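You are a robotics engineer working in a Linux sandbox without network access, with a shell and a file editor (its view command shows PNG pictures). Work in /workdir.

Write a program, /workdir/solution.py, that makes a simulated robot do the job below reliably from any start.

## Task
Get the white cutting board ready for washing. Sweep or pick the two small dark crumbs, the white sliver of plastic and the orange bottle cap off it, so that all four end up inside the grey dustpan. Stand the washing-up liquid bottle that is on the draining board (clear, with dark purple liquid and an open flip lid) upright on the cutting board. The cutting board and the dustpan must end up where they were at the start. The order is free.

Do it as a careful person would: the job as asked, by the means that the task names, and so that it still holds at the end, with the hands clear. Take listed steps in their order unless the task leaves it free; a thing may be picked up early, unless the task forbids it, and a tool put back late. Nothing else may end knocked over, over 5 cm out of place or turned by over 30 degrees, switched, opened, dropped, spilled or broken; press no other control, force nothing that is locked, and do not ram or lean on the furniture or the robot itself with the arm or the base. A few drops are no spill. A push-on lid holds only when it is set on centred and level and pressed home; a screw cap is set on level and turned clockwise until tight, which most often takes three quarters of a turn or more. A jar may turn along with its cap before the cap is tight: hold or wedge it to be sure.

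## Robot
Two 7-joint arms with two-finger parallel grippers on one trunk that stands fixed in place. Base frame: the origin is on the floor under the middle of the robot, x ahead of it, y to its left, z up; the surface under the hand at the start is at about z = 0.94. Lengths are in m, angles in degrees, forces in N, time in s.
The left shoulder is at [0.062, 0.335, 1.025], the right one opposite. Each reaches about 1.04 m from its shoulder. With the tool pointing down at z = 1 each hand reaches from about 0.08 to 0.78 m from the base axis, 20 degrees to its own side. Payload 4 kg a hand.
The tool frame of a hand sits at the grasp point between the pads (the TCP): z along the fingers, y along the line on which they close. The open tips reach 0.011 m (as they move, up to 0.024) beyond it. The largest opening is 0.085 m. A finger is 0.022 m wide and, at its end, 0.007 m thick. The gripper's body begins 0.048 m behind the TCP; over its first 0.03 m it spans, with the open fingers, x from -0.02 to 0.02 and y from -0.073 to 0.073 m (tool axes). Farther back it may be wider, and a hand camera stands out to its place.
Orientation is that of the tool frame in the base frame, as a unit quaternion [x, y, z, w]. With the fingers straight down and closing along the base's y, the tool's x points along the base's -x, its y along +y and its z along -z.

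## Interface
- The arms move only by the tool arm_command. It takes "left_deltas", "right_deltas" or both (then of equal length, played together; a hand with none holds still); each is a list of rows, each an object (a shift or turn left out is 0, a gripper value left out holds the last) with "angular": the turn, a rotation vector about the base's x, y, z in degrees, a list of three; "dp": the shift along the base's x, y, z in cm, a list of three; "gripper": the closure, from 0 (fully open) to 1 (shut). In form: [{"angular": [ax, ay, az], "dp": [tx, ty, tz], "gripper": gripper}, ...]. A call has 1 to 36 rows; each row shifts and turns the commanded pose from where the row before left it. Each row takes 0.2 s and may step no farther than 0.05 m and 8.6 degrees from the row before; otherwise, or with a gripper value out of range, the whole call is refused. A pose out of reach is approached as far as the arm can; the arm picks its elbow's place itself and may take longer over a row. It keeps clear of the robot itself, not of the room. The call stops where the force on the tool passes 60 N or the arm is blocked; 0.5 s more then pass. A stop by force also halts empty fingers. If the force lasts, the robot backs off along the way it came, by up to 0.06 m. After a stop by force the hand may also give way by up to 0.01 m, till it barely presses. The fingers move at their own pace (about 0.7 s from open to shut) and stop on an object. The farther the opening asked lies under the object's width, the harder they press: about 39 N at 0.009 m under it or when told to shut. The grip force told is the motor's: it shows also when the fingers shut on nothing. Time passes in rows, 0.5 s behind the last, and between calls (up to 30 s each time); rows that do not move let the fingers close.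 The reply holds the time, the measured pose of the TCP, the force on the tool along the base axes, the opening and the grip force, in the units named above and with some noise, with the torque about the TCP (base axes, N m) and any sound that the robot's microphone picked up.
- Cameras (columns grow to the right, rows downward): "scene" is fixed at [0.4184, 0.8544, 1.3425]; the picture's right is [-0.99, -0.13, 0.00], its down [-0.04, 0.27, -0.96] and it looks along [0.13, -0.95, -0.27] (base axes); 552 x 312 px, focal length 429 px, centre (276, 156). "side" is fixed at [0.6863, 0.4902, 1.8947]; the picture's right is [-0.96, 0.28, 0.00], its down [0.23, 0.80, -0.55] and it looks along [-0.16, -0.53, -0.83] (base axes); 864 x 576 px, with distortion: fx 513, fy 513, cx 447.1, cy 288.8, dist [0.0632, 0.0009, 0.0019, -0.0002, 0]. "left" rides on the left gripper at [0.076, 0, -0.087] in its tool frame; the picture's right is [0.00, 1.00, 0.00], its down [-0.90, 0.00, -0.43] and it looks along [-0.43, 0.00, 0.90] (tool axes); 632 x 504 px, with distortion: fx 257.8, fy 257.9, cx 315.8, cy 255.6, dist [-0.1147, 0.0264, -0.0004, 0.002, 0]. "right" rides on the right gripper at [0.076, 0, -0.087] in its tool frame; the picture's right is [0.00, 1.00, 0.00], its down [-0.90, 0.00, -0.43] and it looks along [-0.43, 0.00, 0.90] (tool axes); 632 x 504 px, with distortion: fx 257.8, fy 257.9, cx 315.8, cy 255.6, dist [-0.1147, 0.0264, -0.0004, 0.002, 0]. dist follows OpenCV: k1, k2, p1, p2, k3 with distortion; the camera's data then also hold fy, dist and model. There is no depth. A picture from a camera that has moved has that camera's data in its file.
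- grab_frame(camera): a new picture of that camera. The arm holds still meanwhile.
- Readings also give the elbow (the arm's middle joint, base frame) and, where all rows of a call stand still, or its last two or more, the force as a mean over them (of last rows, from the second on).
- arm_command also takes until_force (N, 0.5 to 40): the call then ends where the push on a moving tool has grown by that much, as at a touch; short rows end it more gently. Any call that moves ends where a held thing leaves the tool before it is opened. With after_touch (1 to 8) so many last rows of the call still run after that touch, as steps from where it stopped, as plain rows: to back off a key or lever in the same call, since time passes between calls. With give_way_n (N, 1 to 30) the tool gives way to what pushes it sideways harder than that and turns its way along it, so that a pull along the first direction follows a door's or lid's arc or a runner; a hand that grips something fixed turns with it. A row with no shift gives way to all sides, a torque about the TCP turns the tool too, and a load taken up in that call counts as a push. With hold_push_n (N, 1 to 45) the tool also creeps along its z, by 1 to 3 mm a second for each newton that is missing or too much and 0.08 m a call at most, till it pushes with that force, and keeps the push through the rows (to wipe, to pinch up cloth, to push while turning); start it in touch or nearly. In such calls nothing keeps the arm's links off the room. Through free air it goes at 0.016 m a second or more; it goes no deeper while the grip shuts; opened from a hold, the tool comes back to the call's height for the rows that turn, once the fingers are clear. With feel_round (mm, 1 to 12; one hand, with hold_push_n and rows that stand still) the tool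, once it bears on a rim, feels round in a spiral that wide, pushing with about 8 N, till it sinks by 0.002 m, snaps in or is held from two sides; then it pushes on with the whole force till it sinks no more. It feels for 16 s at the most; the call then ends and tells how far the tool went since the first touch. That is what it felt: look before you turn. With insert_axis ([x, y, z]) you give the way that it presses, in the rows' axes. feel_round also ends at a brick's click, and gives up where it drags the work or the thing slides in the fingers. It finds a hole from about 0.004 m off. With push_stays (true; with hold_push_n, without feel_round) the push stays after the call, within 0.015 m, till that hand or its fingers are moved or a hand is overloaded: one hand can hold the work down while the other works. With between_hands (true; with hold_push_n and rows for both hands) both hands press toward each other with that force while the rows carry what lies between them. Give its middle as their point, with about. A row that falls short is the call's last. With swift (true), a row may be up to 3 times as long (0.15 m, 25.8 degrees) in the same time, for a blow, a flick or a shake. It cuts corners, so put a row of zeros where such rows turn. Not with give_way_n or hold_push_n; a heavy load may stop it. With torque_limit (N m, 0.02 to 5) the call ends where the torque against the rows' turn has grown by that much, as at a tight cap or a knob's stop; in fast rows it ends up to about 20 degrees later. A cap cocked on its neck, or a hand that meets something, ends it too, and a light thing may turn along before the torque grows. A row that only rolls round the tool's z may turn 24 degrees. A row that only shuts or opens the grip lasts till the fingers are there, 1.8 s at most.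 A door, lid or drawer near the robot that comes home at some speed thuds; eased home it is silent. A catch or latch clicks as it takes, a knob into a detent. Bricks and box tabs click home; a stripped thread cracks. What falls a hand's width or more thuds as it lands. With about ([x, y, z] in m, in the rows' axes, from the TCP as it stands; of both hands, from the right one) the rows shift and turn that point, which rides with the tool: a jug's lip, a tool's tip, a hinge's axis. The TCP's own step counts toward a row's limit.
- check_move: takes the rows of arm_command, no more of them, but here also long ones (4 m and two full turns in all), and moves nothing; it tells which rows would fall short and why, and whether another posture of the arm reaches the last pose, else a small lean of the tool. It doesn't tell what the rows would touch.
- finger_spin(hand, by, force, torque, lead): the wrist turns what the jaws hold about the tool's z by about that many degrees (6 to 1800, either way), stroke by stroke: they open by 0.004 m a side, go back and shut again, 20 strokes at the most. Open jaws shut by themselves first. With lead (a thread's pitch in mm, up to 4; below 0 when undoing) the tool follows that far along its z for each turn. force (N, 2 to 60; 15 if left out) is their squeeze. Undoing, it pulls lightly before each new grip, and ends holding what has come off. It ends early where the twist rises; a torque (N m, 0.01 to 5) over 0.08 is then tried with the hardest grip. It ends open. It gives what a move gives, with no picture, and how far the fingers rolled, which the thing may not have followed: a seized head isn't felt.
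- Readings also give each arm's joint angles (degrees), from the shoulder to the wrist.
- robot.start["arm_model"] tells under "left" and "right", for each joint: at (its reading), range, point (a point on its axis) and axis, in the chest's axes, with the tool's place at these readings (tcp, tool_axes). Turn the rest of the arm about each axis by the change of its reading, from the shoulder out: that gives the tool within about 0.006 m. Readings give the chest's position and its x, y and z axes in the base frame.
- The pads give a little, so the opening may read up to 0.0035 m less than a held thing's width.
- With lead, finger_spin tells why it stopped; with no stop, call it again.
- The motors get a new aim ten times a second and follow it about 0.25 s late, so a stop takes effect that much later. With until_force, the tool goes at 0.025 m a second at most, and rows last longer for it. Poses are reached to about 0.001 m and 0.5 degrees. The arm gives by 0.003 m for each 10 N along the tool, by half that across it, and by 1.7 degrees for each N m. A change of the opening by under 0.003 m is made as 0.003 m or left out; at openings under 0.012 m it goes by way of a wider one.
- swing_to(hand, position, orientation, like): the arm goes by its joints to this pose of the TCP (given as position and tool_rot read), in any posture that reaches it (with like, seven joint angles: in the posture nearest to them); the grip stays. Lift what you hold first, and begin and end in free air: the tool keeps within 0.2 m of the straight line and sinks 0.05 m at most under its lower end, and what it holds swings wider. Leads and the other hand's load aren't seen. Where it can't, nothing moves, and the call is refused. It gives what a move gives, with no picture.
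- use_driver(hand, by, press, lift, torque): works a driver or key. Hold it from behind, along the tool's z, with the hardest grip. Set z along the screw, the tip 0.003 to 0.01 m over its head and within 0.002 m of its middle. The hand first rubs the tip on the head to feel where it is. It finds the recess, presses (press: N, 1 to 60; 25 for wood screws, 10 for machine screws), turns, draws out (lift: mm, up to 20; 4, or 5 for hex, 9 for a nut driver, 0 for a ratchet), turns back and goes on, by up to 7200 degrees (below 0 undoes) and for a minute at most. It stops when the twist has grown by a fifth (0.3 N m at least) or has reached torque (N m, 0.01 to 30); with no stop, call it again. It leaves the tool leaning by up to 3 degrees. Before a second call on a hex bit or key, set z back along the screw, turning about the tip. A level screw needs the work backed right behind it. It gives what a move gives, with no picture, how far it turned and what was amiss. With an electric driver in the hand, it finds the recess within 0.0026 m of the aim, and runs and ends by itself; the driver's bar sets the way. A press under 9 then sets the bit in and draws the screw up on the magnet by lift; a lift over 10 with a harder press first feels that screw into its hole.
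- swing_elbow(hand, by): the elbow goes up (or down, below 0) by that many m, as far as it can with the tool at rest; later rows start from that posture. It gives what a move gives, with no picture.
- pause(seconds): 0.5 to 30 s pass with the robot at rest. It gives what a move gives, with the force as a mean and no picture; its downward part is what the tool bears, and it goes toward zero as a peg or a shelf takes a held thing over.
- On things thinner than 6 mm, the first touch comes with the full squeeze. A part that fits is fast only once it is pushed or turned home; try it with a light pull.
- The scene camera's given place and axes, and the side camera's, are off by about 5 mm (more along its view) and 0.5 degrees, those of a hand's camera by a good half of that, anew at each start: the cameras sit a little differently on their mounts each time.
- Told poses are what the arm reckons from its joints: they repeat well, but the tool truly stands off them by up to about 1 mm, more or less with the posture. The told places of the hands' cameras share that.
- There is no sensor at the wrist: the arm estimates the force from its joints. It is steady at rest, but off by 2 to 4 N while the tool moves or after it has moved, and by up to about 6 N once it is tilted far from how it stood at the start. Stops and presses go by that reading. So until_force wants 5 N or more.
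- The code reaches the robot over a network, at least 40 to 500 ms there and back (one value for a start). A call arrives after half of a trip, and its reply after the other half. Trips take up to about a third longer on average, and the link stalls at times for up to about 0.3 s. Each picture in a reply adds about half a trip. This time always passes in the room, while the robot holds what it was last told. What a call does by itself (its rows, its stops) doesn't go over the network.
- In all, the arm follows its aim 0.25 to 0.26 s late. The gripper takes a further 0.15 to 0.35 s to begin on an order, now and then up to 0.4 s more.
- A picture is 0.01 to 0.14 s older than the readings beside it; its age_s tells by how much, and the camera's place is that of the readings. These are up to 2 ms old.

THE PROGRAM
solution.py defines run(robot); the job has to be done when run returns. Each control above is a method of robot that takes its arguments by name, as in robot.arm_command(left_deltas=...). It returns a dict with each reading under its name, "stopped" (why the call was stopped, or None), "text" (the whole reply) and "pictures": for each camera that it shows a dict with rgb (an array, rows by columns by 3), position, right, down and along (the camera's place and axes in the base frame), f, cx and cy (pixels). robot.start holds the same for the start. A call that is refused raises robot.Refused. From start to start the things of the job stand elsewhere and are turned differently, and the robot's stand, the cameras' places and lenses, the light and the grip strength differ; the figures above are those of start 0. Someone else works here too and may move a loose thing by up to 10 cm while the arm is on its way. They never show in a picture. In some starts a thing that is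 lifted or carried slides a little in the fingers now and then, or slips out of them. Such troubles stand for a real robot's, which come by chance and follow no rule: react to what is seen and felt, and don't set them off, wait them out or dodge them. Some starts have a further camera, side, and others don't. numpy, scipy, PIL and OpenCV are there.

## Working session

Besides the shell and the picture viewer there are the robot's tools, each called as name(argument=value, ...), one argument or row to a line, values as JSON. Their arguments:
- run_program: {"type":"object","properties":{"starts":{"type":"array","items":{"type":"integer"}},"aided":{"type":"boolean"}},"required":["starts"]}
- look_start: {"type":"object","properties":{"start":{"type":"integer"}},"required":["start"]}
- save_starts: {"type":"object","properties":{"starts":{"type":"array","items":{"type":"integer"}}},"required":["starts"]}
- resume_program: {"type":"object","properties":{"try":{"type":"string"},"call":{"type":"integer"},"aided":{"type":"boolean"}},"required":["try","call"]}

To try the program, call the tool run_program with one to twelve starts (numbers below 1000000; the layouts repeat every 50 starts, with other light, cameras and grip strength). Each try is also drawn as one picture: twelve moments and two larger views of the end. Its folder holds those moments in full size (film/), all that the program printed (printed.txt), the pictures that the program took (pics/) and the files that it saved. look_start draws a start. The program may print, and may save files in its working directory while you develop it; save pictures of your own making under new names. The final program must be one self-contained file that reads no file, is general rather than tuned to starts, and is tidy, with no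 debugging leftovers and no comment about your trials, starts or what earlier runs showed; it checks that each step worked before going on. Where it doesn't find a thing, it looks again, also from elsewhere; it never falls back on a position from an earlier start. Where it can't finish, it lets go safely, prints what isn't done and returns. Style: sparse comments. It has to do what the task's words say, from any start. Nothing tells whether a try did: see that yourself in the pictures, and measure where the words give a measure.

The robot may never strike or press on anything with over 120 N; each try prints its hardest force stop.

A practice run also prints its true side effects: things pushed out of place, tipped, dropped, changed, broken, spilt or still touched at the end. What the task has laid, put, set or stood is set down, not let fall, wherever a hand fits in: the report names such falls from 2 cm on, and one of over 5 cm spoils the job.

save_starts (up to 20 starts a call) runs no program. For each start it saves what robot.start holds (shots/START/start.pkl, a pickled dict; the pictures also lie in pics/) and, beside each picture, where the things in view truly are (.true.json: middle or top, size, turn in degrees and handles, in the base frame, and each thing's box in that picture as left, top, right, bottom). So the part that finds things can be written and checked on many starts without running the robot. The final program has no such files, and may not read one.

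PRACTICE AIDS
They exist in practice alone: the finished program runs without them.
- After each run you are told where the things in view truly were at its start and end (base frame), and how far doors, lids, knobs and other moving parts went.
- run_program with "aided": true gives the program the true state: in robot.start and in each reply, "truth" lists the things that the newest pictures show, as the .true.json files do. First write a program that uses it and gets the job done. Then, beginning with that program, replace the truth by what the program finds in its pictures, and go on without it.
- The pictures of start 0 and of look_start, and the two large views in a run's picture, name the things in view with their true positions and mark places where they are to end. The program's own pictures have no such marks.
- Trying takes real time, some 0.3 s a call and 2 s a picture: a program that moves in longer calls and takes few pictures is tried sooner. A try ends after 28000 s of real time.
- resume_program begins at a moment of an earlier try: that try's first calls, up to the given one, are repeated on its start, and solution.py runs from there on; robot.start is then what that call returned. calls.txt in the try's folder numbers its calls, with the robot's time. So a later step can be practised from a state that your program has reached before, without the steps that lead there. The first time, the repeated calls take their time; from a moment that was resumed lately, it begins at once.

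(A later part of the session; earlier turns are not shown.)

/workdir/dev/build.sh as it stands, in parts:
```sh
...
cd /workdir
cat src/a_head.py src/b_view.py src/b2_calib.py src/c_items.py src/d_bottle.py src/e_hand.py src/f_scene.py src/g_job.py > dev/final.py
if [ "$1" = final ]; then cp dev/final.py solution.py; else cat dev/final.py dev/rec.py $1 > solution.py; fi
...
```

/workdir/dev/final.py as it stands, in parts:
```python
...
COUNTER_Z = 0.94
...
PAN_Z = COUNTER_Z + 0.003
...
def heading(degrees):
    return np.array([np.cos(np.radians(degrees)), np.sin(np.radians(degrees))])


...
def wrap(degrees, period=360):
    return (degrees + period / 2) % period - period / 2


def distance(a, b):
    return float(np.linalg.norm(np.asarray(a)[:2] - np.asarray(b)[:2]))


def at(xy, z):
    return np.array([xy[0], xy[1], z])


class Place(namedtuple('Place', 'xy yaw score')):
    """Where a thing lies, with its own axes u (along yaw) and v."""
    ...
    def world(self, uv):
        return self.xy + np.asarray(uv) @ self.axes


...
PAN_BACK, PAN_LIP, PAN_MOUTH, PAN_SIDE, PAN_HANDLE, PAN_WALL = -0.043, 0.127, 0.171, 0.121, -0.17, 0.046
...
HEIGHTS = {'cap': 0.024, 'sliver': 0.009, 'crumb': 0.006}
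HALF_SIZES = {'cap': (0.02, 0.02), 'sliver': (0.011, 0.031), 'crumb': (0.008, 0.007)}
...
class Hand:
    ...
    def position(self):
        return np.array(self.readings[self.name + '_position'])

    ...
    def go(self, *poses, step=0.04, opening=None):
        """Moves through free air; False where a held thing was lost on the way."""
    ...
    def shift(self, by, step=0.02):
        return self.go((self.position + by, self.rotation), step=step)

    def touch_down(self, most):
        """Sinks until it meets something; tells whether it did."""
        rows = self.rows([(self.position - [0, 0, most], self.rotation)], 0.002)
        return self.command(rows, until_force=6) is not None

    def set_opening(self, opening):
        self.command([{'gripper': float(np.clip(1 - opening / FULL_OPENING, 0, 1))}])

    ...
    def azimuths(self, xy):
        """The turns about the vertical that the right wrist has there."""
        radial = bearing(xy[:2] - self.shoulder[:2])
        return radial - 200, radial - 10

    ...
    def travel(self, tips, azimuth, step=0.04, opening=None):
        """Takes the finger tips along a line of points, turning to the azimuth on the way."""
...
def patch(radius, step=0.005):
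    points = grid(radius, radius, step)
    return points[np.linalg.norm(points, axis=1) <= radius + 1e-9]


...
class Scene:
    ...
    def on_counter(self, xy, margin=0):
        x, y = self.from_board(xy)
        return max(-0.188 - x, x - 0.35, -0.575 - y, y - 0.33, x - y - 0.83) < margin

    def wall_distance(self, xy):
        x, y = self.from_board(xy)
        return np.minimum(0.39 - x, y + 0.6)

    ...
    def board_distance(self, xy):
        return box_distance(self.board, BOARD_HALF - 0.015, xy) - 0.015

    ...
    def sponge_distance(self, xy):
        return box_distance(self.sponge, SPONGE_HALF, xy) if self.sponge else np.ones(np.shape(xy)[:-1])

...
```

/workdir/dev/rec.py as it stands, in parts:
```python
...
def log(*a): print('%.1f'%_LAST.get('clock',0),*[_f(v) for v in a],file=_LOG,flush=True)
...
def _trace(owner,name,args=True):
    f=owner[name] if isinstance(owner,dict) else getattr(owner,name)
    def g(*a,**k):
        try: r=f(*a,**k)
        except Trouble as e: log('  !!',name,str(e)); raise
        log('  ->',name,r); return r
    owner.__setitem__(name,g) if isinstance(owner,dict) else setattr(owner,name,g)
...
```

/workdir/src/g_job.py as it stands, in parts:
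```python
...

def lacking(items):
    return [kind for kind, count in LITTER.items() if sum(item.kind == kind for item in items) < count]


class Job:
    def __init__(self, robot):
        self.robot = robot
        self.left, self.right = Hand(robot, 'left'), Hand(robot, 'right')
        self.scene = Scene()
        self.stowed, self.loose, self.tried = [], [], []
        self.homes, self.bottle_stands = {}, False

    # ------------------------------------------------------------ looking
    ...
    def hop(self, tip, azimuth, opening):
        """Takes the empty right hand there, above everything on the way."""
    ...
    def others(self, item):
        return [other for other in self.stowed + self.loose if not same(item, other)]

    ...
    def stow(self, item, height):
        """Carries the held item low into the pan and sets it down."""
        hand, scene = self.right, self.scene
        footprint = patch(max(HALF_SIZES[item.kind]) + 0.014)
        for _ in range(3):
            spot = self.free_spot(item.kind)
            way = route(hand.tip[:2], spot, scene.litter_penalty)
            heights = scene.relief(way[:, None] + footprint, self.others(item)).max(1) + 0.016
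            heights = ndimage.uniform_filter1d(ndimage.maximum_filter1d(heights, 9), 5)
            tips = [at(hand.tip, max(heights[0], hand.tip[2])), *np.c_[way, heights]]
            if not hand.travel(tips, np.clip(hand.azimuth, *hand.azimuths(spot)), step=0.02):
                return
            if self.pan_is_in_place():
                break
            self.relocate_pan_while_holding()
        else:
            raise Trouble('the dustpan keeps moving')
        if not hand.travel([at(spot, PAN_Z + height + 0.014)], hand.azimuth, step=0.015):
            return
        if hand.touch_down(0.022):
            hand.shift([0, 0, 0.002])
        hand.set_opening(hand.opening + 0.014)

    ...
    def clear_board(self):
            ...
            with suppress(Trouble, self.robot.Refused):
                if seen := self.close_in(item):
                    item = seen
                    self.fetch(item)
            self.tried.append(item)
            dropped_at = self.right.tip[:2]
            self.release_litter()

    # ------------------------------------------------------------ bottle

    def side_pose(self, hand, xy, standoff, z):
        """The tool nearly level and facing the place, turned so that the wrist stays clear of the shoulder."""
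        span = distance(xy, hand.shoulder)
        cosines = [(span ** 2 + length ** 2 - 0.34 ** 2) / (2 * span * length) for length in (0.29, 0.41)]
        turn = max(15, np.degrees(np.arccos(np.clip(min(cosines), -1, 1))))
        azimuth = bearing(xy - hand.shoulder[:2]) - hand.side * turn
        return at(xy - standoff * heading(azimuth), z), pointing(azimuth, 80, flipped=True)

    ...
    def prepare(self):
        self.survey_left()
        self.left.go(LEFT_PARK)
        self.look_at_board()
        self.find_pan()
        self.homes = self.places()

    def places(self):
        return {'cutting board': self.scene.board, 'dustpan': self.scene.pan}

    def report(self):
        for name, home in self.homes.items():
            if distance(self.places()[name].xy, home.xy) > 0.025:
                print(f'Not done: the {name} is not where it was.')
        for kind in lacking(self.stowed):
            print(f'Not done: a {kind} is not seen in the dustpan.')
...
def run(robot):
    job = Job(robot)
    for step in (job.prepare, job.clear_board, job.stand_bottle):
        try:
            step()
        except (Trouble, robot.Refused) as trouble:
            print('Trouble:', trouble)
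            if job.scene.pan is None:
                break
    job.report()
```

View /workdir/runs/026_start30/film.png

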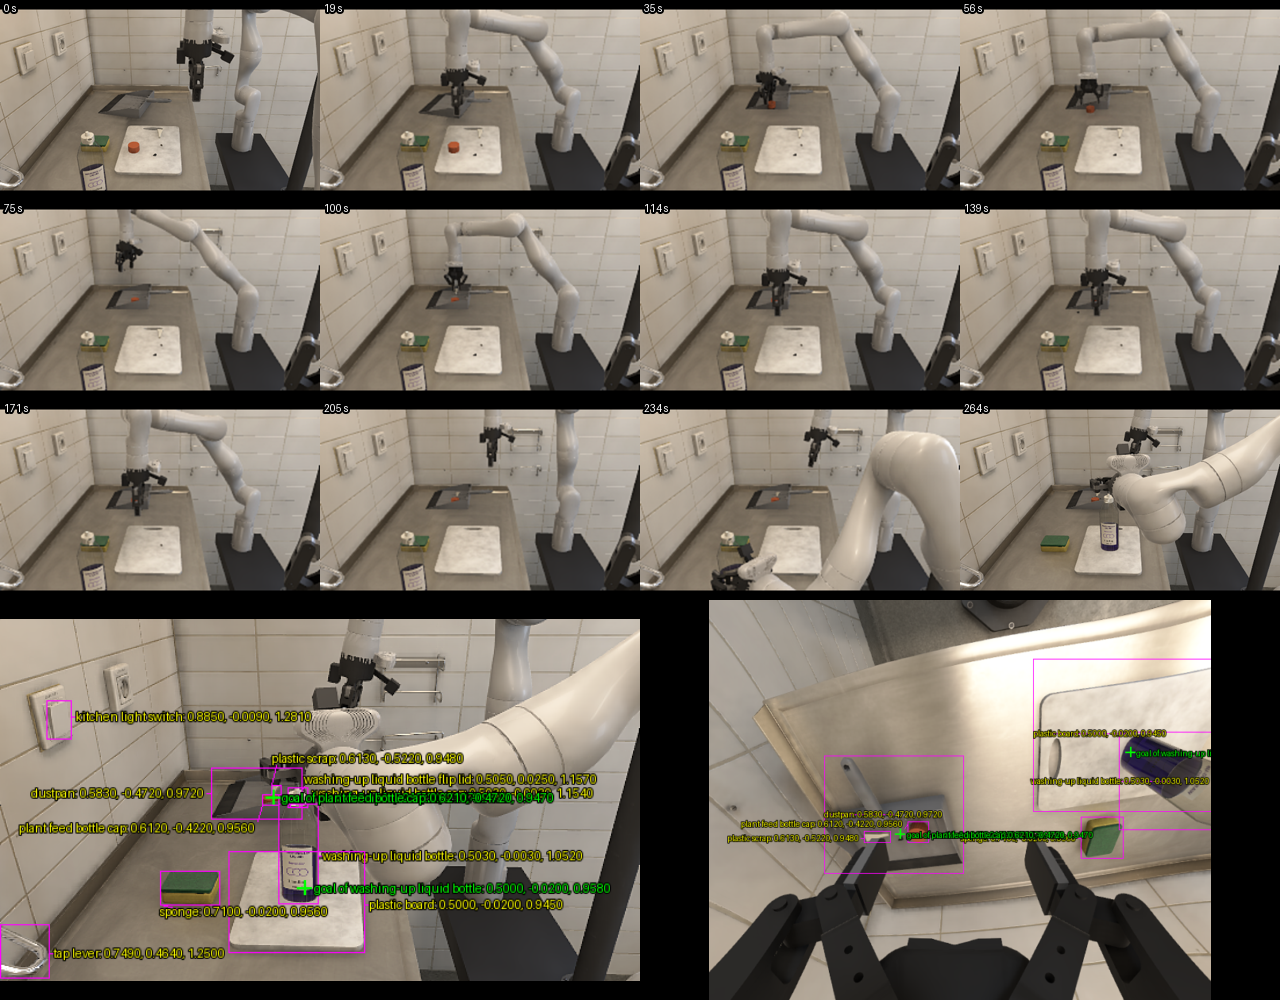

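```bash
cd /workdir && sed -n 20,60p runs/026_start30/log.txt | cut -c1-220; ls runs/026_start30/film; python - <<'E'
import cv2,glob,numpy as np
fs=sorted(glob.glob('/workdir/runs/026_start30/film/*.png'))
ims=[cv2.resize(cv2.imread(f)[80:230,130:330],None,fx=4,fy=4,interpolation=cv2.INTER_CUBIC) for f in fs[1:5]]
cv2.imwrite('/workdir/pics/z.png',np.vstack([np.hstack(ims[:2]),np.hstack(ims[2:])]))
E
```

```text
18.6   -> find_outline ([0.5010 -0.0235],270.000,0.639)
18.6   -> litter_in ((cap,[0.5605 0.0075],None,0.042,1.000),(crumb,[0.4831 0.0379],69.487,0.016,0.693),(crumb,[0.4628 -0.0221],84.680,0.012,0.573),(sliver,[0.4710 -0.1000],180,0.020,0.191))
18.6   -> next_litter (cap,[0.5605 0.0075],None,0.042,1.000)
18.6   -> plan_grip ([0.5605 0.0075],-21.507,0.005)
20.9 #13 close_in.hop r [0.5602 0.0071 1.0247] w 0.067 g0 F [-0.1, -1.6, 0.2] J [36, 43, 7, 46, -4, 90, 127] 
20.9 #14 pic5 clear_board.close_in
20.9   -> litter_in ((cap,[0.5604 0.0082],None,0.042,1.000))
20.9   -> close_in (cap,[0.5604 0.0082],None,0.042,1.000)
20.9   -> plan_grip ([0.5604 0.0082],-21.449,0.005)
22.2 #15 pick.reach_down r [0.5606 0.0089 1.0032] w 0.067 g0 F [-0.4, -2.1, 1.2] J [36, 44, 6, 49, -5, 88, 127] 
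25.4 #16 pick.reach_down r [0.5604 0.0089 0.9780] w 0.067 g0 F [0.1, -0.3, 0.6] J [36, 44, 6, 53, -4, 83, 127] 
27.6 #17 fetch.pick r [0.5604 0.0089 0.9780] w 0.042 g19 F [0.2, -0.2, 0.6] J [36, 44, 6, 53, -4, 83, 127] 
28.6 #18 fetch.pick r [0.5604 0.0089 0.9954] w 0.042 g18 F [-0.8, -1.9, -0.2] J [36, 44, 6, 51, -4, 85, 127] 
28.6   -> pick 0.003
35.0 #19 fetch.stow r [0.6314 -0.3346 1.0031] w 0.041 g19 F [3.9, 10.3, 26.4] J [3, 38, 7, 61, -4, 81, 162] 
35.0   !! stow the right hand could not get where it should (out of reach)
36.3 #20 clear_board.release_litter r [0.6317 -0.3347 1.0034] w 0.041 g18 F [0.3, 3.2, 1.5] J [2, 38, 7, 61, -4, 81, 162] STOP  the force on the tool changed by as much as was asked; the commanded pose 
38.5 #21 clear_board.release_litter r [0.6317 -0.3347 1.0034] w 0.055 g0 F [-0.8, -0.1, -1.4] J [3, 38, 7, 61, -4, 81, 162] 
39.5 #22 clear_board.release_litter r [0.6320 -0.3358 1.0480] w 0.055 g0 F [1.2, -1.2, 0.2] J [2, 38, 6, 52, -4, 90, 161] 
41.2 #23 look_down.hop r [0.6702 -0.4094 1.1124] w 0.085 g0 F [0.3, -1.4, 1.7] J [-6, 46, 6, 26, -4, 106, 168] 
41.2 #24 pic6 look_into_pan.look_down
41.2    truth pan [0.5830 -0.4720 0.9720] 0.000 0
41.2    truth cap [0.6240 -0.3270 0.9520] -121.000 0
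41.2   -> find_outline ([0.5835 -0.4215],358.000,0.325)
42.9 #25 look_down.hop r [0.5661 -0.4031 1.2470] w 0.085 g0 F [0.7, -0.8, 0.3] J [-7, 26, 5, 36, -3, 109, 168] 
42.9 #26 pic7 find_pan.look_down
42.9   -> find_outline ([0.5825 -0.4755],0.000,0.729)
46.0 #27 look_down.hop r [0.6608 -0.4887 1.1134] w 0.085 g0 F [-0.4, -1.2, 0.0] J [-12, 45, 9, 26, -6, 104, 168] 
46.0 #28 pic8 look_into_pan.look_down
46.0   -> find_outline ([0.5825 -0.4730],0.000,0.672)
46.0   -> litter_in ((cap,[0.6249 -0.3268],None,0.042,1.000))
50.6 #29 look_down.hop r [0.5382 -0.0245 1.1101] w 0.085 g0 F [-0.4, -1.9, -0.4] J [32, 38, -1, 40, 0, 102, 147] 
50.6 #30 pic9 look_at_board.look_down
50.6   -> find_outline ([0.5010 -0.0235],270.000,0.623)
50.6   -> litter_in ((crumb,[0.4833 0.0376],74.449,0.017,0.689),(crumb,[0.4628 -0.0221],84.680,0.012,0.569),(sliver,[0.4710 -0.1000],180,0.020,0.197))
50.6   -> next_litter (cap,[0.6249 -0.3268],None,0.042,1.000)
50.6   -> plan_grip ([0.6249 -0.3268],-79.162,0.125)
55.2 #31 close_in.hop r [0.6247 -0.3254 1.0236] w 0.066 g0 F [0.5, -0.4, 0.0] J [9, 37, 18, 59, -11, 86, 108] 
55.2 #32 pic10 clear_board.close_in
55.2   -> litter_in ((cap,[0.6236 -0.3286],None,0.042,1.000))
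55.2   -> close_in (cap,[0.6236 -0.3286],None,0.042,1.000)
00_0s.png
01_19s.png
02_35s.png
03_56s.png
04_75s.png
05_100s.png
06_114s.png
07_139s.png
08_171s.png
09_205s.png
10_234s.png
11_264s.png
```

View /workdir/pics/z.png

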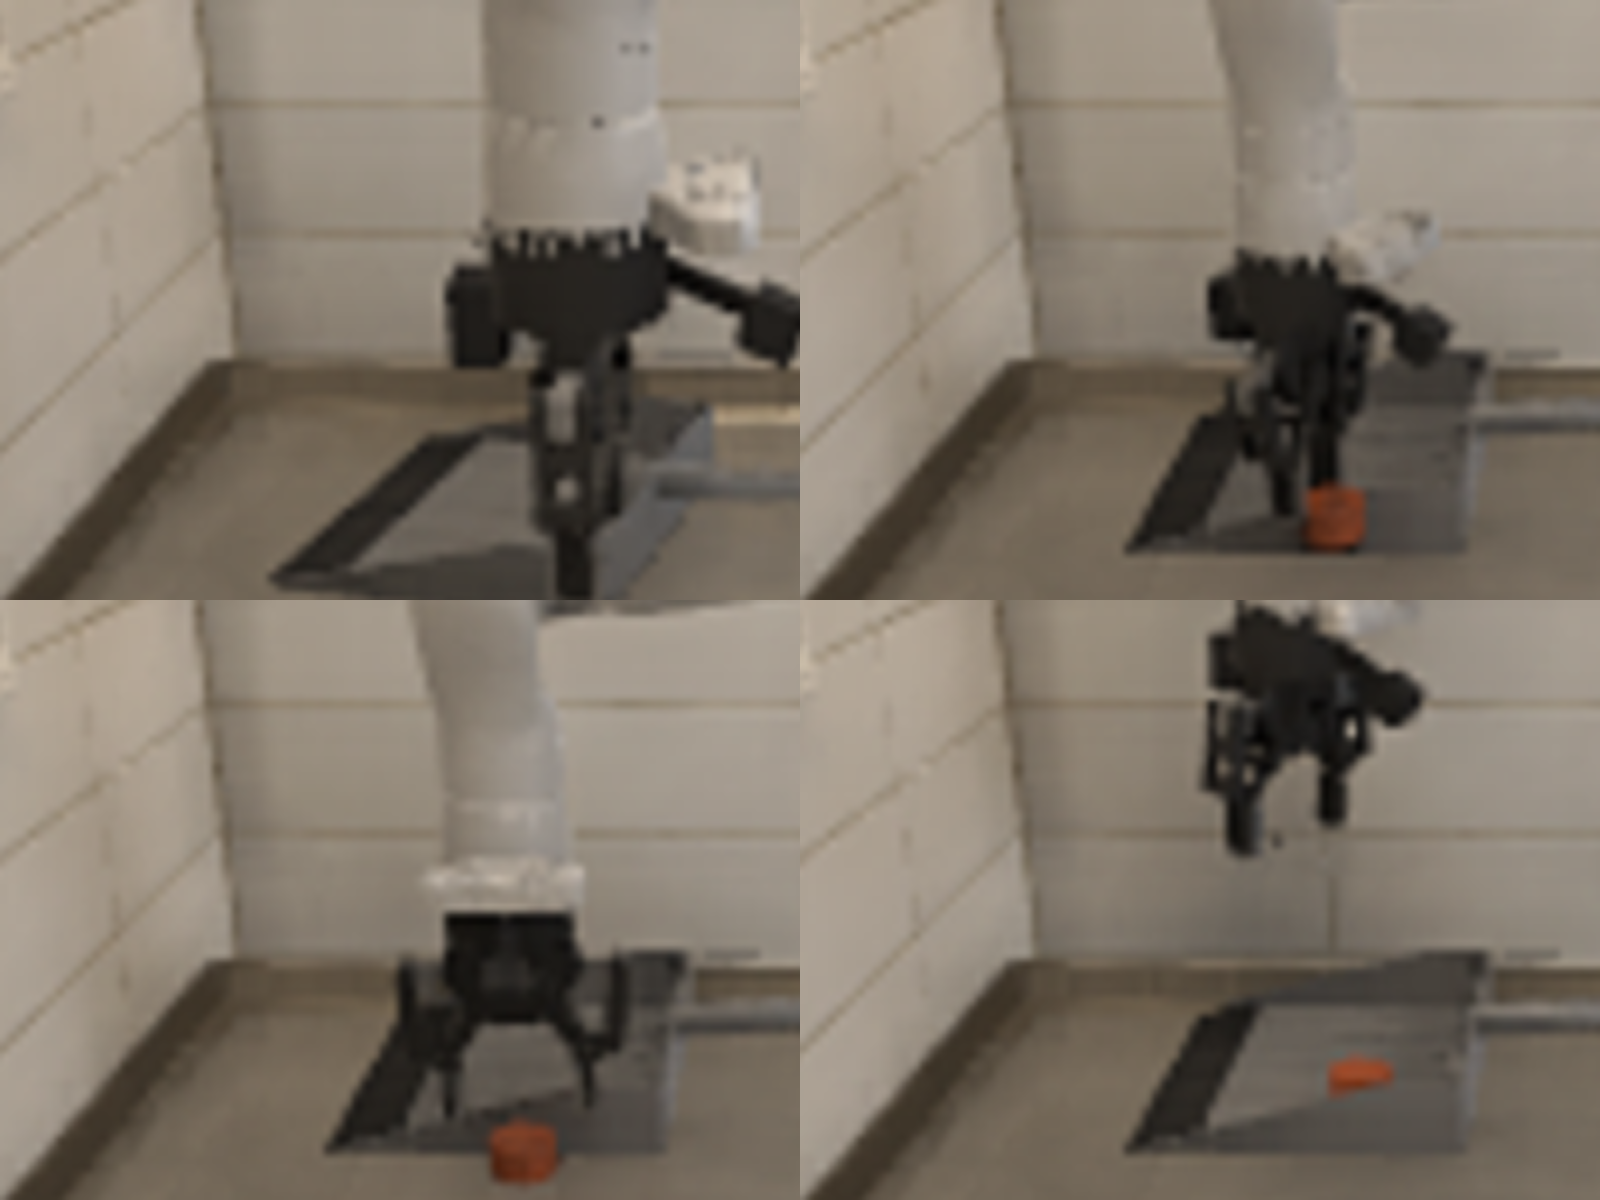

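```bash
cd /workdir && for n in 010 011 012 013 014 021; do python dev/check.py $n | awk '{print $1,$2,$3,$4,$5,$6}' | grep -v -E "board [0-4]/-?[01] pan [0-4]/-?[01]"; done; python - <<'E'
p='src/g_job.py'; s=open(p).read()
s=s.replace('''        footprint = patch(max(HALF_SIZES[item.kind]) + 0.014)
''','''        footprint = patch(max(HALF_SIZES[item.kind]) + 0.014)
        clearance = max(HEIGHTS[item.kind] + 0.005, 0.016)  # enough for a thing that slides down to the finger tips
''')
s=s.replace("self.others(item)).max(1) + 0.016\n","self.others(item)).max(1) + clearance\n")
s=s.replace('''        if not hand.travel([at(spot, PAN_Z + height + 0.014)], hand.azimuth, step=0.015):
            return
        if hand.touch_down(0.022):
''','''        if not hand.travel([at(spot, PAN_Z + clearance)], hand.azimuth, step=0.015):
            return
        if hand.touch_down(clearance - height + 0.008):
''')
s=s.replace('''    # ------------------------------------------------------------ bottle
''','''    # ------------------------------------------------------------ dustpan

    def slide_pan_home(self):
        """Pinches a side wall of the pan and slides it to where it was at the start."""
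        hand, scene, home = self.right, self.scene, self.pan_home

        def awkward(uv):
            ends = np.array([scene.pan.world(uv), home.world(uv)])
            return distance(ends[0], hand.shoulder) + 10 * max(0.13 - scene.wall_distance(ends).min(), 0)

        wall = min(((0.005, PAN_SIDE), (0.005, -PAN_SIDE)), key=awkward)
        start, goal, turn = scene.pan.world(wall), home.world(wall), wrap(home.yaw - scene.pan.yaw)
        limit = min(hand.azimuths(start)[1], hand.azimuths(goal)[1] - turn)
        self.hop(at(start, COUNTER_Z + PAN_WALL + 0.015), limit - (limit - scene.pan.yaw) % 180, 0.036)
        try:
            if not hand.touch_down(0.033):
                hand.set_opening(0)
                pivot, poses = at(start, hand.position[2]), []
                for share in np.linspace(0, 1, 13)[1:]:
                    turned = Rotation.from_euler('z', share * turn, degrees=True)
                    poses.append((pivot + at(share * (goal - start), 0) + turned.apply(hand.position - pivot),
                                  turned * hand.rotation))
                hand.go(*poses, step=0.008)
        finally:
            hand.set_opening(0.03)
            hand.shift([0, 0, 0.06])

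    def restore_pan(self):
        for _ in range(3):
            if not astray(self.scene.pan, self.pan_home):
                return
            with suppress(Trouble):
                self.slide_pan_home()
            self.clear_board()

    # ------------------------------------------------------------ bottle
''')
s=s.replace('''def lacking(items):''','''def astray(place, home):
    return distance(place.xy, home.xy) > 0.015 or abs(wrap(place.yaw - home.yaw)) > 7


def lacking(items):''')
s=s.replace('''        self.homes, self.bottle_stands = {}, False
''','''        self.board_home = self.pan_home = None
        self.bottle_stands = False
''')
s=s.replace('''        self.homes = self.places()

    def places(self):
        return {'cutting board': self.scene.board, 'dustpan': self.scene.pan}

    def report(self):
        for name, home in self.homes.items():
            if distance(self.places()[name].xy, home.xy) > 0.025:
                print(f'Not done: the {name} is not where it was.')
''','''        self.board_home, self.pan_home = self.scene.board, self.scene.pan

    def report(self):
        for name, place, home in (('cutting board', self.scene.board, self.board_home),
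                                  ('dustpan', self.scene.pan, self.pan_home)):
            if home and astray(place, home):
                print(f'Not done: the {name} is not where it was.')
''')
s=s.replace("(job.prepare, job.clear_board, job.stand_bottle)","(job.prepare, job.clear_board, job.restore_pan, job.stand_bottle)")
s=s.replace("if job.scene.pan is None:","if job.pan_home is None:")
open(p,'w').write(s)
E
cat > dev/push.py <<'E'

# ======== dev: really displace the pan once the litter is in, then let the program restore it ========
_rp=Job.restore_pan
def _restore(self):
    rng=np.random.default_rng(int(self.robot.start['pictures']['left']['rgb'].sum())%10000)
    home=self.pan_home
    for _ in range(200):
        p=Place(home.xy+heading(rng.uniform(0,360))*rng.uniform(0.03,0.1),home.yaw+rng.uniform(-30,30),1)
        pts=p.world([(u,v) for u in np.linspace(-0.05,0.175,8) for v in(-0.125,0,0.125)]+[(-0.17,0)])
        if self.scene.board_distance(pts).min()>0.01 and self.scene.sponge_distance(pts).min()>0.01 and all(self.scene.on_counter(q,0.005) for q in pts[:-1]) and self.scene.wall_distance(pts).min()>0.01: break
    log('!! PUSH pan',p.xy-home.xy,p.yaw-home.yaw)
    self.pan_home=p
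    with suppress(Trouble): self.slide_pan_home()
    self.pan_home=home
    self.clear_board()
    return _rp(self)
Job.restore_pan=_restore
Job.stand_bottle=lambda self:None
_trace(Job,'slide_pan_home')
E
dev/build.sh dev/push.py; awk 'length>120' dev/final.py
```

```text
start5 BAD {'cap': [29, 49], 'sliver':
start50 BAD {'cap': [29, 49], 'sliver':
start51 BAD {'cap': [31, 49], 'sliver':
start53 BAD {'cap': [29, 52], 'sliver':
start54 BAD {'cap': [120, -57], 'sliver':
start56 BAD {'cap': [29, 49], 'sliver':
start58 BAD {'cap': [30, 48], 'sliver':
start119 BAD {'cap': [30, 47], 'sliver':
start120 BAD {'cap': [30, 49], 'sliver':
start123 BAD {'cap': [31, 50], 'sliver':
start124 BAD {'cap': [62, 10], 'sliver':
start125 OK board 0/0 pan 6/0
```

run_program(
  starts=[312,313,315,316,322,337],
  aided=true,
)

```text
start 312: the program ran to its end; ended at 196 s after 110 calls; force stops 0; side effects: none; picture: runs/027_start312/film.png
truly, at the start (base frame, m): crumb middle [0.482, 0.09, 0.954], turned -90.0 degrees; dustpan middle [0.731, -0.371, 0.972], turned 160.0 degrees; crumb middle [0.461, 0.03, 0.954], turned -90.0 degrees; plastic scrap middle [0.469, -0.05, 0.955], turned -90.0 degrees; plant feed bottle cap middle [0.56, 0.06, 0.963], turned -90.0 degrees; washing-up liquid bottle middle [0.601, 0.244, 1.041], turned -16.0 degrees; plastic board middle [0.5, 0.03, 0.945], turned -90.0 degrees; washing-up liquid bottle flip lid middle [0.593, 0.216, 1.146], turned to 176.0 degrees (shut 0.0, open 185.0); washing-up liquid bottle cap middle [0.601, 0.244, 1.143], turned -16.0 degrees; sponge middle [0.71, 0.03, 0.956]
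truly, at the end (base frame, m): crumb middle [0.682, -0.361, 0.947], turned -89.0 degrees; dustpan middle [0.727, -0.372, 0.972], turned 159.0 degrees; crumb middle [0.714, -0.377, 0.946], turned -113.0 degrees; plastic scrap middle [0.719, -0.322, 0.948], turned -93.0 degrees; plant feed bottle cap middle [0.68, -0.413, 0.956], turned -92.0 degrees; washing-up liquid bottle middle [0.601, 0.244, 1.041], turned -16.0 degrees; plastic board middle [0.5, 0.03, 0.945], turned -90.0 degrees; washing-up liquid bottle flip lid middle [0.593, 0.216, 1.146], turned to 176.0 degrees (shut 0.0, open 185.0); washing-up liquid bottle cap middle [0.601, 0.244, 1.143], turned -16.0 degrees; sponge middle [0.71, 0.03, 0.956]; kitchen light switch middle [0.885, 0.041, 1.281], turned to 5.0 degrees (shut -5.0, open 5.0)
truly, parts that move: washing-up liquid bottle flip lid turns from 0 (shut) to 185 (open) degrees: 176 at the start, 176 to 176 on the way, 176 at the end; kitchen light switch turns from -5 (shut) to 5 (open) degrees: 5 at the start, 5 to 5 on the way, 5 at the end
Not done: the bottle is not seen standing on the cutting board.
t 195.9 pics 29

start 313: the program ran to its end; ended at 236 s after 125 calls; force stops 0; side effects: none; picture: runs/027_start313/film.png
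truly, at the start (base frame, m): crumb middle [0.483, 0.14, 0.954], turned -90.0 degrees; dustpan middle [0.668, -0.313, 0.972], turned -155.0 degrees; crumb middle [0.461, 0.08, 0.954], turned -90.0 degrees; plastic scrap middle [0.47, 0.0, 0.955], turned -90.0 degrees; plant feed bottle cap middle [0.56, 0.11, 0.963], turned -90.0 degrees; washing-up liquid bottle middle [0.732, 0.317, 1.041], turned 151.0 degrees; plastic board middle [0.5, 0.08, 0.945], turned -90.0 degrees; washing-up liquid bottle cap middle [0.732, 0.317, 1.143], turned 151.0 degrees; washing-up liquid bottle flip lid middle [0.746, 0.342, 1.146], turned to 176.0 degrees (shut 0.0, open 185.0)
truly, at the end (base frame, m): crumb middle [0.636, -0.332, 0.947], turned -87.0 degrees; dustpan middle [0.667, -0.314, 0.972], turned -156.0 degrees; crumb middle [0.602, -0.331, 0.946], turned -46.0 degrees; plastic scrap middle [0.623, -0.278, 0.948], turned -87.0 degrees; plant feed bottle cap middle [0.663, -0.375, 0.956], turned -92.0 degrees; washing-up liquid bottle middle [0.732, 0.317, 1.041], turned 151.0 degrees; plastic board middle [0.5, 0.08, 0.945], turned -90.0 degrees; sponge middle [0.71, 0.08, 0.956]; washing-up liquid bottle cap middle [0.732, 0.317, 1.143], turned 151.0 degrees; washing-up liquid bottle flip lid middle [0.746, 0.342, 1.146], turned to 176.0 degrees (shut 0.0, open 185.0); kitchen light switch middle [0.885, 0.091, 1.281], turned to 5.0 degrees (shut -5.0, open 5.0)
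truly, parts that move: washing-up liquid bottle flip lid turns from 0 (shut) to 185 (open) degrees: 176 at the start, 176 to 176 on the way, 176 at the end; kitchen light switch turns from -5 (shut) to 5 (open) degrees: 5 at the start, 5 to 5 on the way, 5 at the end
Not done: the bottle is not seen standing on the cutting board.
t 236.2 pics 33

start 315: the program ran to its end; ended at 193 s after 108 calls; force stops 0; side effects: none; picture: runs/027_start315/film.png
truly, at the start (base frame, m): crumb middle [0.482, 0.04, 0.954], turned -90.0 degrees; dustpan middle [0.62, -0.39, 0.972], turned -13.0 degrees; crumb middle [0.461, -0.02, 0.954], turned -90.0 degrees; plastic scrap middle [0.469, -0.1, 0.955], turned -90.0 degrees; plant feed bottle cap middle [0.56, 0.01, 0.963], turned -90.0 degrees; washing-up liquid bottle middle [0.664, 0.248, 1.041], turned 71.0 degrees; plastic board middle [0.5, -0.02, 0.945], turned -90.0 degrees; washing-up liquid bottle cap middle [0.664, 0.248, 1.143], turned 71.0 degrees; washing-up liquid bottle flip lid middle [0.691, 0.238, 1.146], turned to 176.0 degrees (shut 0.0, open 185.0)
truly, at the end (base frame, m): crumb middle [0.67, -0.415, 0.947], turned -75.0 degrees; dustpan middle [0.617, -0.39, 0.972], turned -13.0 degrees; crumb middle [0.619, -0.414, 0.946], turned -112.0 degrees; plastic scrap middle [0.633, -0.455, 0.948], turned -89.0 degrees; plant feed bottle cap middle [0.657, -0.353, 0.956], turned -89.0 degrees; washing-up liquid bottle middle [0.664, 0.248, 1.041], turned 71.0 degrees; plastic board middle [0.5, -0.02, 0.945], turned -90.0 degrees; sponge middle [0.71, -0.02, 0.956]; washing-up liquid bottle cap middle [0.664, 0.248, 1.143], turned 71.0 degrees; washing-up liquid bottle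 flip lid middle [0.691, 0.238, 1.146], turned to 176.0 degrees (shut 0.0, open 185.0); kitchen light switch middle [0.885, -0.009, 1.281], turned to 5.0 degrees (shut -5.0, open 5.0)
truly, parts that move: washing-up liquid bottle flip lid turns from 0 (shut) to 185 (open) degrees: 176 at the start, 176 to 176 on the way, 176 at the end; kitchen light switch turns from -5 (shut) to 5 (open) degrees: 5 at the start, 5 to 5 on the way, 5 at the end
Not done: the bottle is not seen standing on the cutting board.
t 193.1 pics 29

start 316: the program ran to its end; ended at 220 s after 122 calls; force stops 0; side effects: none; picture: runs/027_start316/film.png
truly, at the start (base frame, m): crumb middle [0.482, 0.09, 0.954], turned -90.0 degrees; dustpan middle [0.518, -0.344, 0.972], turned 49.0 degrees; crumb middle [0.461, 0.03, 0.954], turned -90.0 degrees; plastic scrap middle [0.469, -0.05, 0.955], turned -90.0 degrees; plant feed bottle cap middle [0.56, 0.06, 0.963], turned -90.0 degrees; washing-up liquid bottle middle [0.69, 0.252, 1.041], turned -160.0 degrees; plastic board middle [0.5, 0.03, 0.945], turned -90.0 degrees; washing-up liquid bottle cap middle [0.69, 0.252, 1.143], turned -160.0 degrees; washing-up liquid bottle flip lid middle [0.68, 0.279, 1.146], turned to 176.0 degrees (shut 0.0, open 185.0); sponge middle [0.71, 0.03, 0.956]
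truly, at the end (base frame, m): crumb middle [0.547, -0.317, 0.947], turned 159.0 degrees; dustpan middle [0.516, -0.345, 0.972], turned 49.0 degrees; crumb middle [0.536, -0.344, 0.946], turned -104.0 degrees; plastic scrap middle [0.58, -0.361, 0.948], turned -93.0 degrees; plant feed bottle cap middle [0.498, -0.29, 0.956], turned -93.0 degrees; washing-up liquid bottle middle [0.69, 0.252, 1.041], turned -160.0 degrees; plastic board middle [0.501, 0.03, 0.945], turned -90.0 degrees; sponge middle [0.71, 0.03, 0.956]; washing-up liquid bottle cap middle [0.69, 0.252, 1.143], turned -160.0 degrees; washing-up liquid bottle flip lid middle [0.68, 0.279, 1.146], turned to 176.0 degrees (shut 0.0, open 185.0); kitchen light switch middle [0.885, 0.041, 1.281], turned to 5.0 degrees (shut -5.0, open 5.0)
truly, parts that move: washing-up liquid bottle flip lid turns from 0 (shut) to 185 (open) degrees: 176 at the start, 176 to 176 on the way, 176 at the end; kitchen light switch turns from -5 (shut) to 5 (open) degrees: 5 at the start, 5 to 5 on the way, 5 at the end
Not done: the bottle is not seen standing on the cutting board.
t 219.3 pics 32

start 322: the program ran to its end; ended at 200 s after 103 calls; force stops 0; side effects: none; picture: runs/027_start322/film.png
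truly, at the start (base frame, m): crumb middle [0.432, 0.09, 0.954], turned -90.0 degrees; dustpan middle [0.501, -0.319, 0.972], turned 93.0 degrees; crumb middle [0.411, 0.03, 0.954], turned -90.0 degrees; plastic scrap middle [0.419, -0.05, 0.955], turned -90.0 degrees; plant feed bottle cap middle [0.51, 0.06, 0.963], turned -90.0 degrees; washing-up liquid bottle middle [0.618, 0.153, 1.041], turned -165.0 degrees; plastic board middle [0.45, 0.03, 0.945], turned -90.0 degrees; washing-up liquid bottle flip lid middle [0.611, 0.181, 1.146], turned to 176.0 degrees (shut 0.0, open 185.0); washing-up liquid bottle cap middle [0.618, 0.153, 1.143], turned -165.0 degrees; sponge middle [0.66, 0.03, 0.956]
truly, at the end (base frame, m): crumb middle [0.501, -0.279, 0.947], turned -87.0 degrees; dustpan middle [0.501, -0.319, 0.972], turned 93.0 degrees; crumb middle [0.48, -0.313, 0.946], turned -109.0 degrees; plastic scrap middle [0.557, -0.302, 0.948], turned -93.0 degrees; plant feed bottle cap middle [0.487, -0.217, 0.956], turned -98.0 degrees; washing-up liquid bottle middle [0.618, 0.153, 1.041], turned -165.0 degrees; plastic board middle [0.451, 0.03, 0.945], turned -90.0 degrees; washing-up liquid bottle cap middle [0.618, 0.153, 1.143], turned -165.0 degrees; washing-up liquid bottle flip lid middle [0.611, 0.181, 1.146], turned to 176.0 degrees (shut 0.0, open 185.0); sponge middle [0.66, 0.03, 0.956]; kitchen light switch middle [0.835, 0.041, 1.281], turned to 5.0 degrees (shut -5.0, open 5.0); tap spout middle [0.668, 0.571, 1.138], turned to -27.8 degrees (shut -75.0, open 75.0)
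truly, parts that move: washing-up liquid bottle flip lid turns from 0 (shut) to 185 (open) degrees: 176 at the start, 176 to 176 on the way, 176 at the end; tap lever turns from 0 (shut) to 26 (open) degrees: -0 at the start, -0 to -0 on the way, -0 at the end; tap spout turns from -75 (shut) to 75 (open) degrees: -27.8 at the start, -27.8 to -27.8 on the way, -27.8 at the end; kitchen light switch turns from -5 (shut) to 5 (open) degrees: 5 at the start, 5 to 5 on the way, 5 at the end
Not done: the bottle is not seen standing on the cutting board.
t 199.7 pics 28

start 337: the program ran to its end; ended at 221 s after 108 calls; force stops 0; side effects: none; picture: runs/027_start337/film.png
truly, at the start (base frame, m): crumb middle [0.483, 0.14, 0.954], turned -90.0 degrees; dustpan middle [0.629, -0.296, 0.972], turned 11.0 degrees; crumb middle [0.461, 0.08, 0.954], turned -90.0 degrees; plastic scrap middle [0.47, 0.0, 0.955], turned -90.0 degrees; plant feed bottle cap middle [0.56, 0.11, 0.963], turned -90.0 degrees; washing-up liquid bottle middle [0.807, 0.245, 1.041], turned 134.0 degrees; plastic board middle [0.5, 0.08, 0.945], turned -90.0 degrees
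truly, at the end (base frame, m): crumb middle [0.67, -0.288, 0.947], turned -89.0 degrees; dustpan middle [0.629, -0.298, 0.972], turned 11.0 degrees; crumb middle [0.703, -0.303, 0.946], turned -95.0 degrees; plastic scrap middle [0.668, -0.345, 0.948], turned -90.0 degrees; plant feed bottle cap middle [0.649, -0.241, 0.956], turned -91.0 degrees; washing-up liquid bottle middle [0.807, 0.245, 1.041], turned 134.0 degrees; plastic board middle [0.5, 0.08, 0.945], turned -90.0 degrees; sponge middle [0.71, 0.08, 0.956]; washing-up liquid bottle cap middle [0.807, 0.245, 1.143], turned 134.0 degrees; washing-up liquid bottle flip lid middle [0.828, 0.265, 1.146], turned to 176.0 degrees (shut 0.0, open 185.0); kitchen light switch middle [0.885, 0.091, 1.281], turned to 5.0 degrees (shut -5.0, open 5.0)
truly, parts that move: washing-up liquid bottle flip lid turns from 0 (shut) to 185 (open) degrees: 176 at the start, 176 to 176 on the way, 176 at the end; kitchen light switch turns from -5 (shut) to 5 (open) degrees: 5 at the start, 5 to 5 on the way, 5 at the end
Not done: the bottle is not seen standing on the cutting board.
t 220.3 pics 29
```

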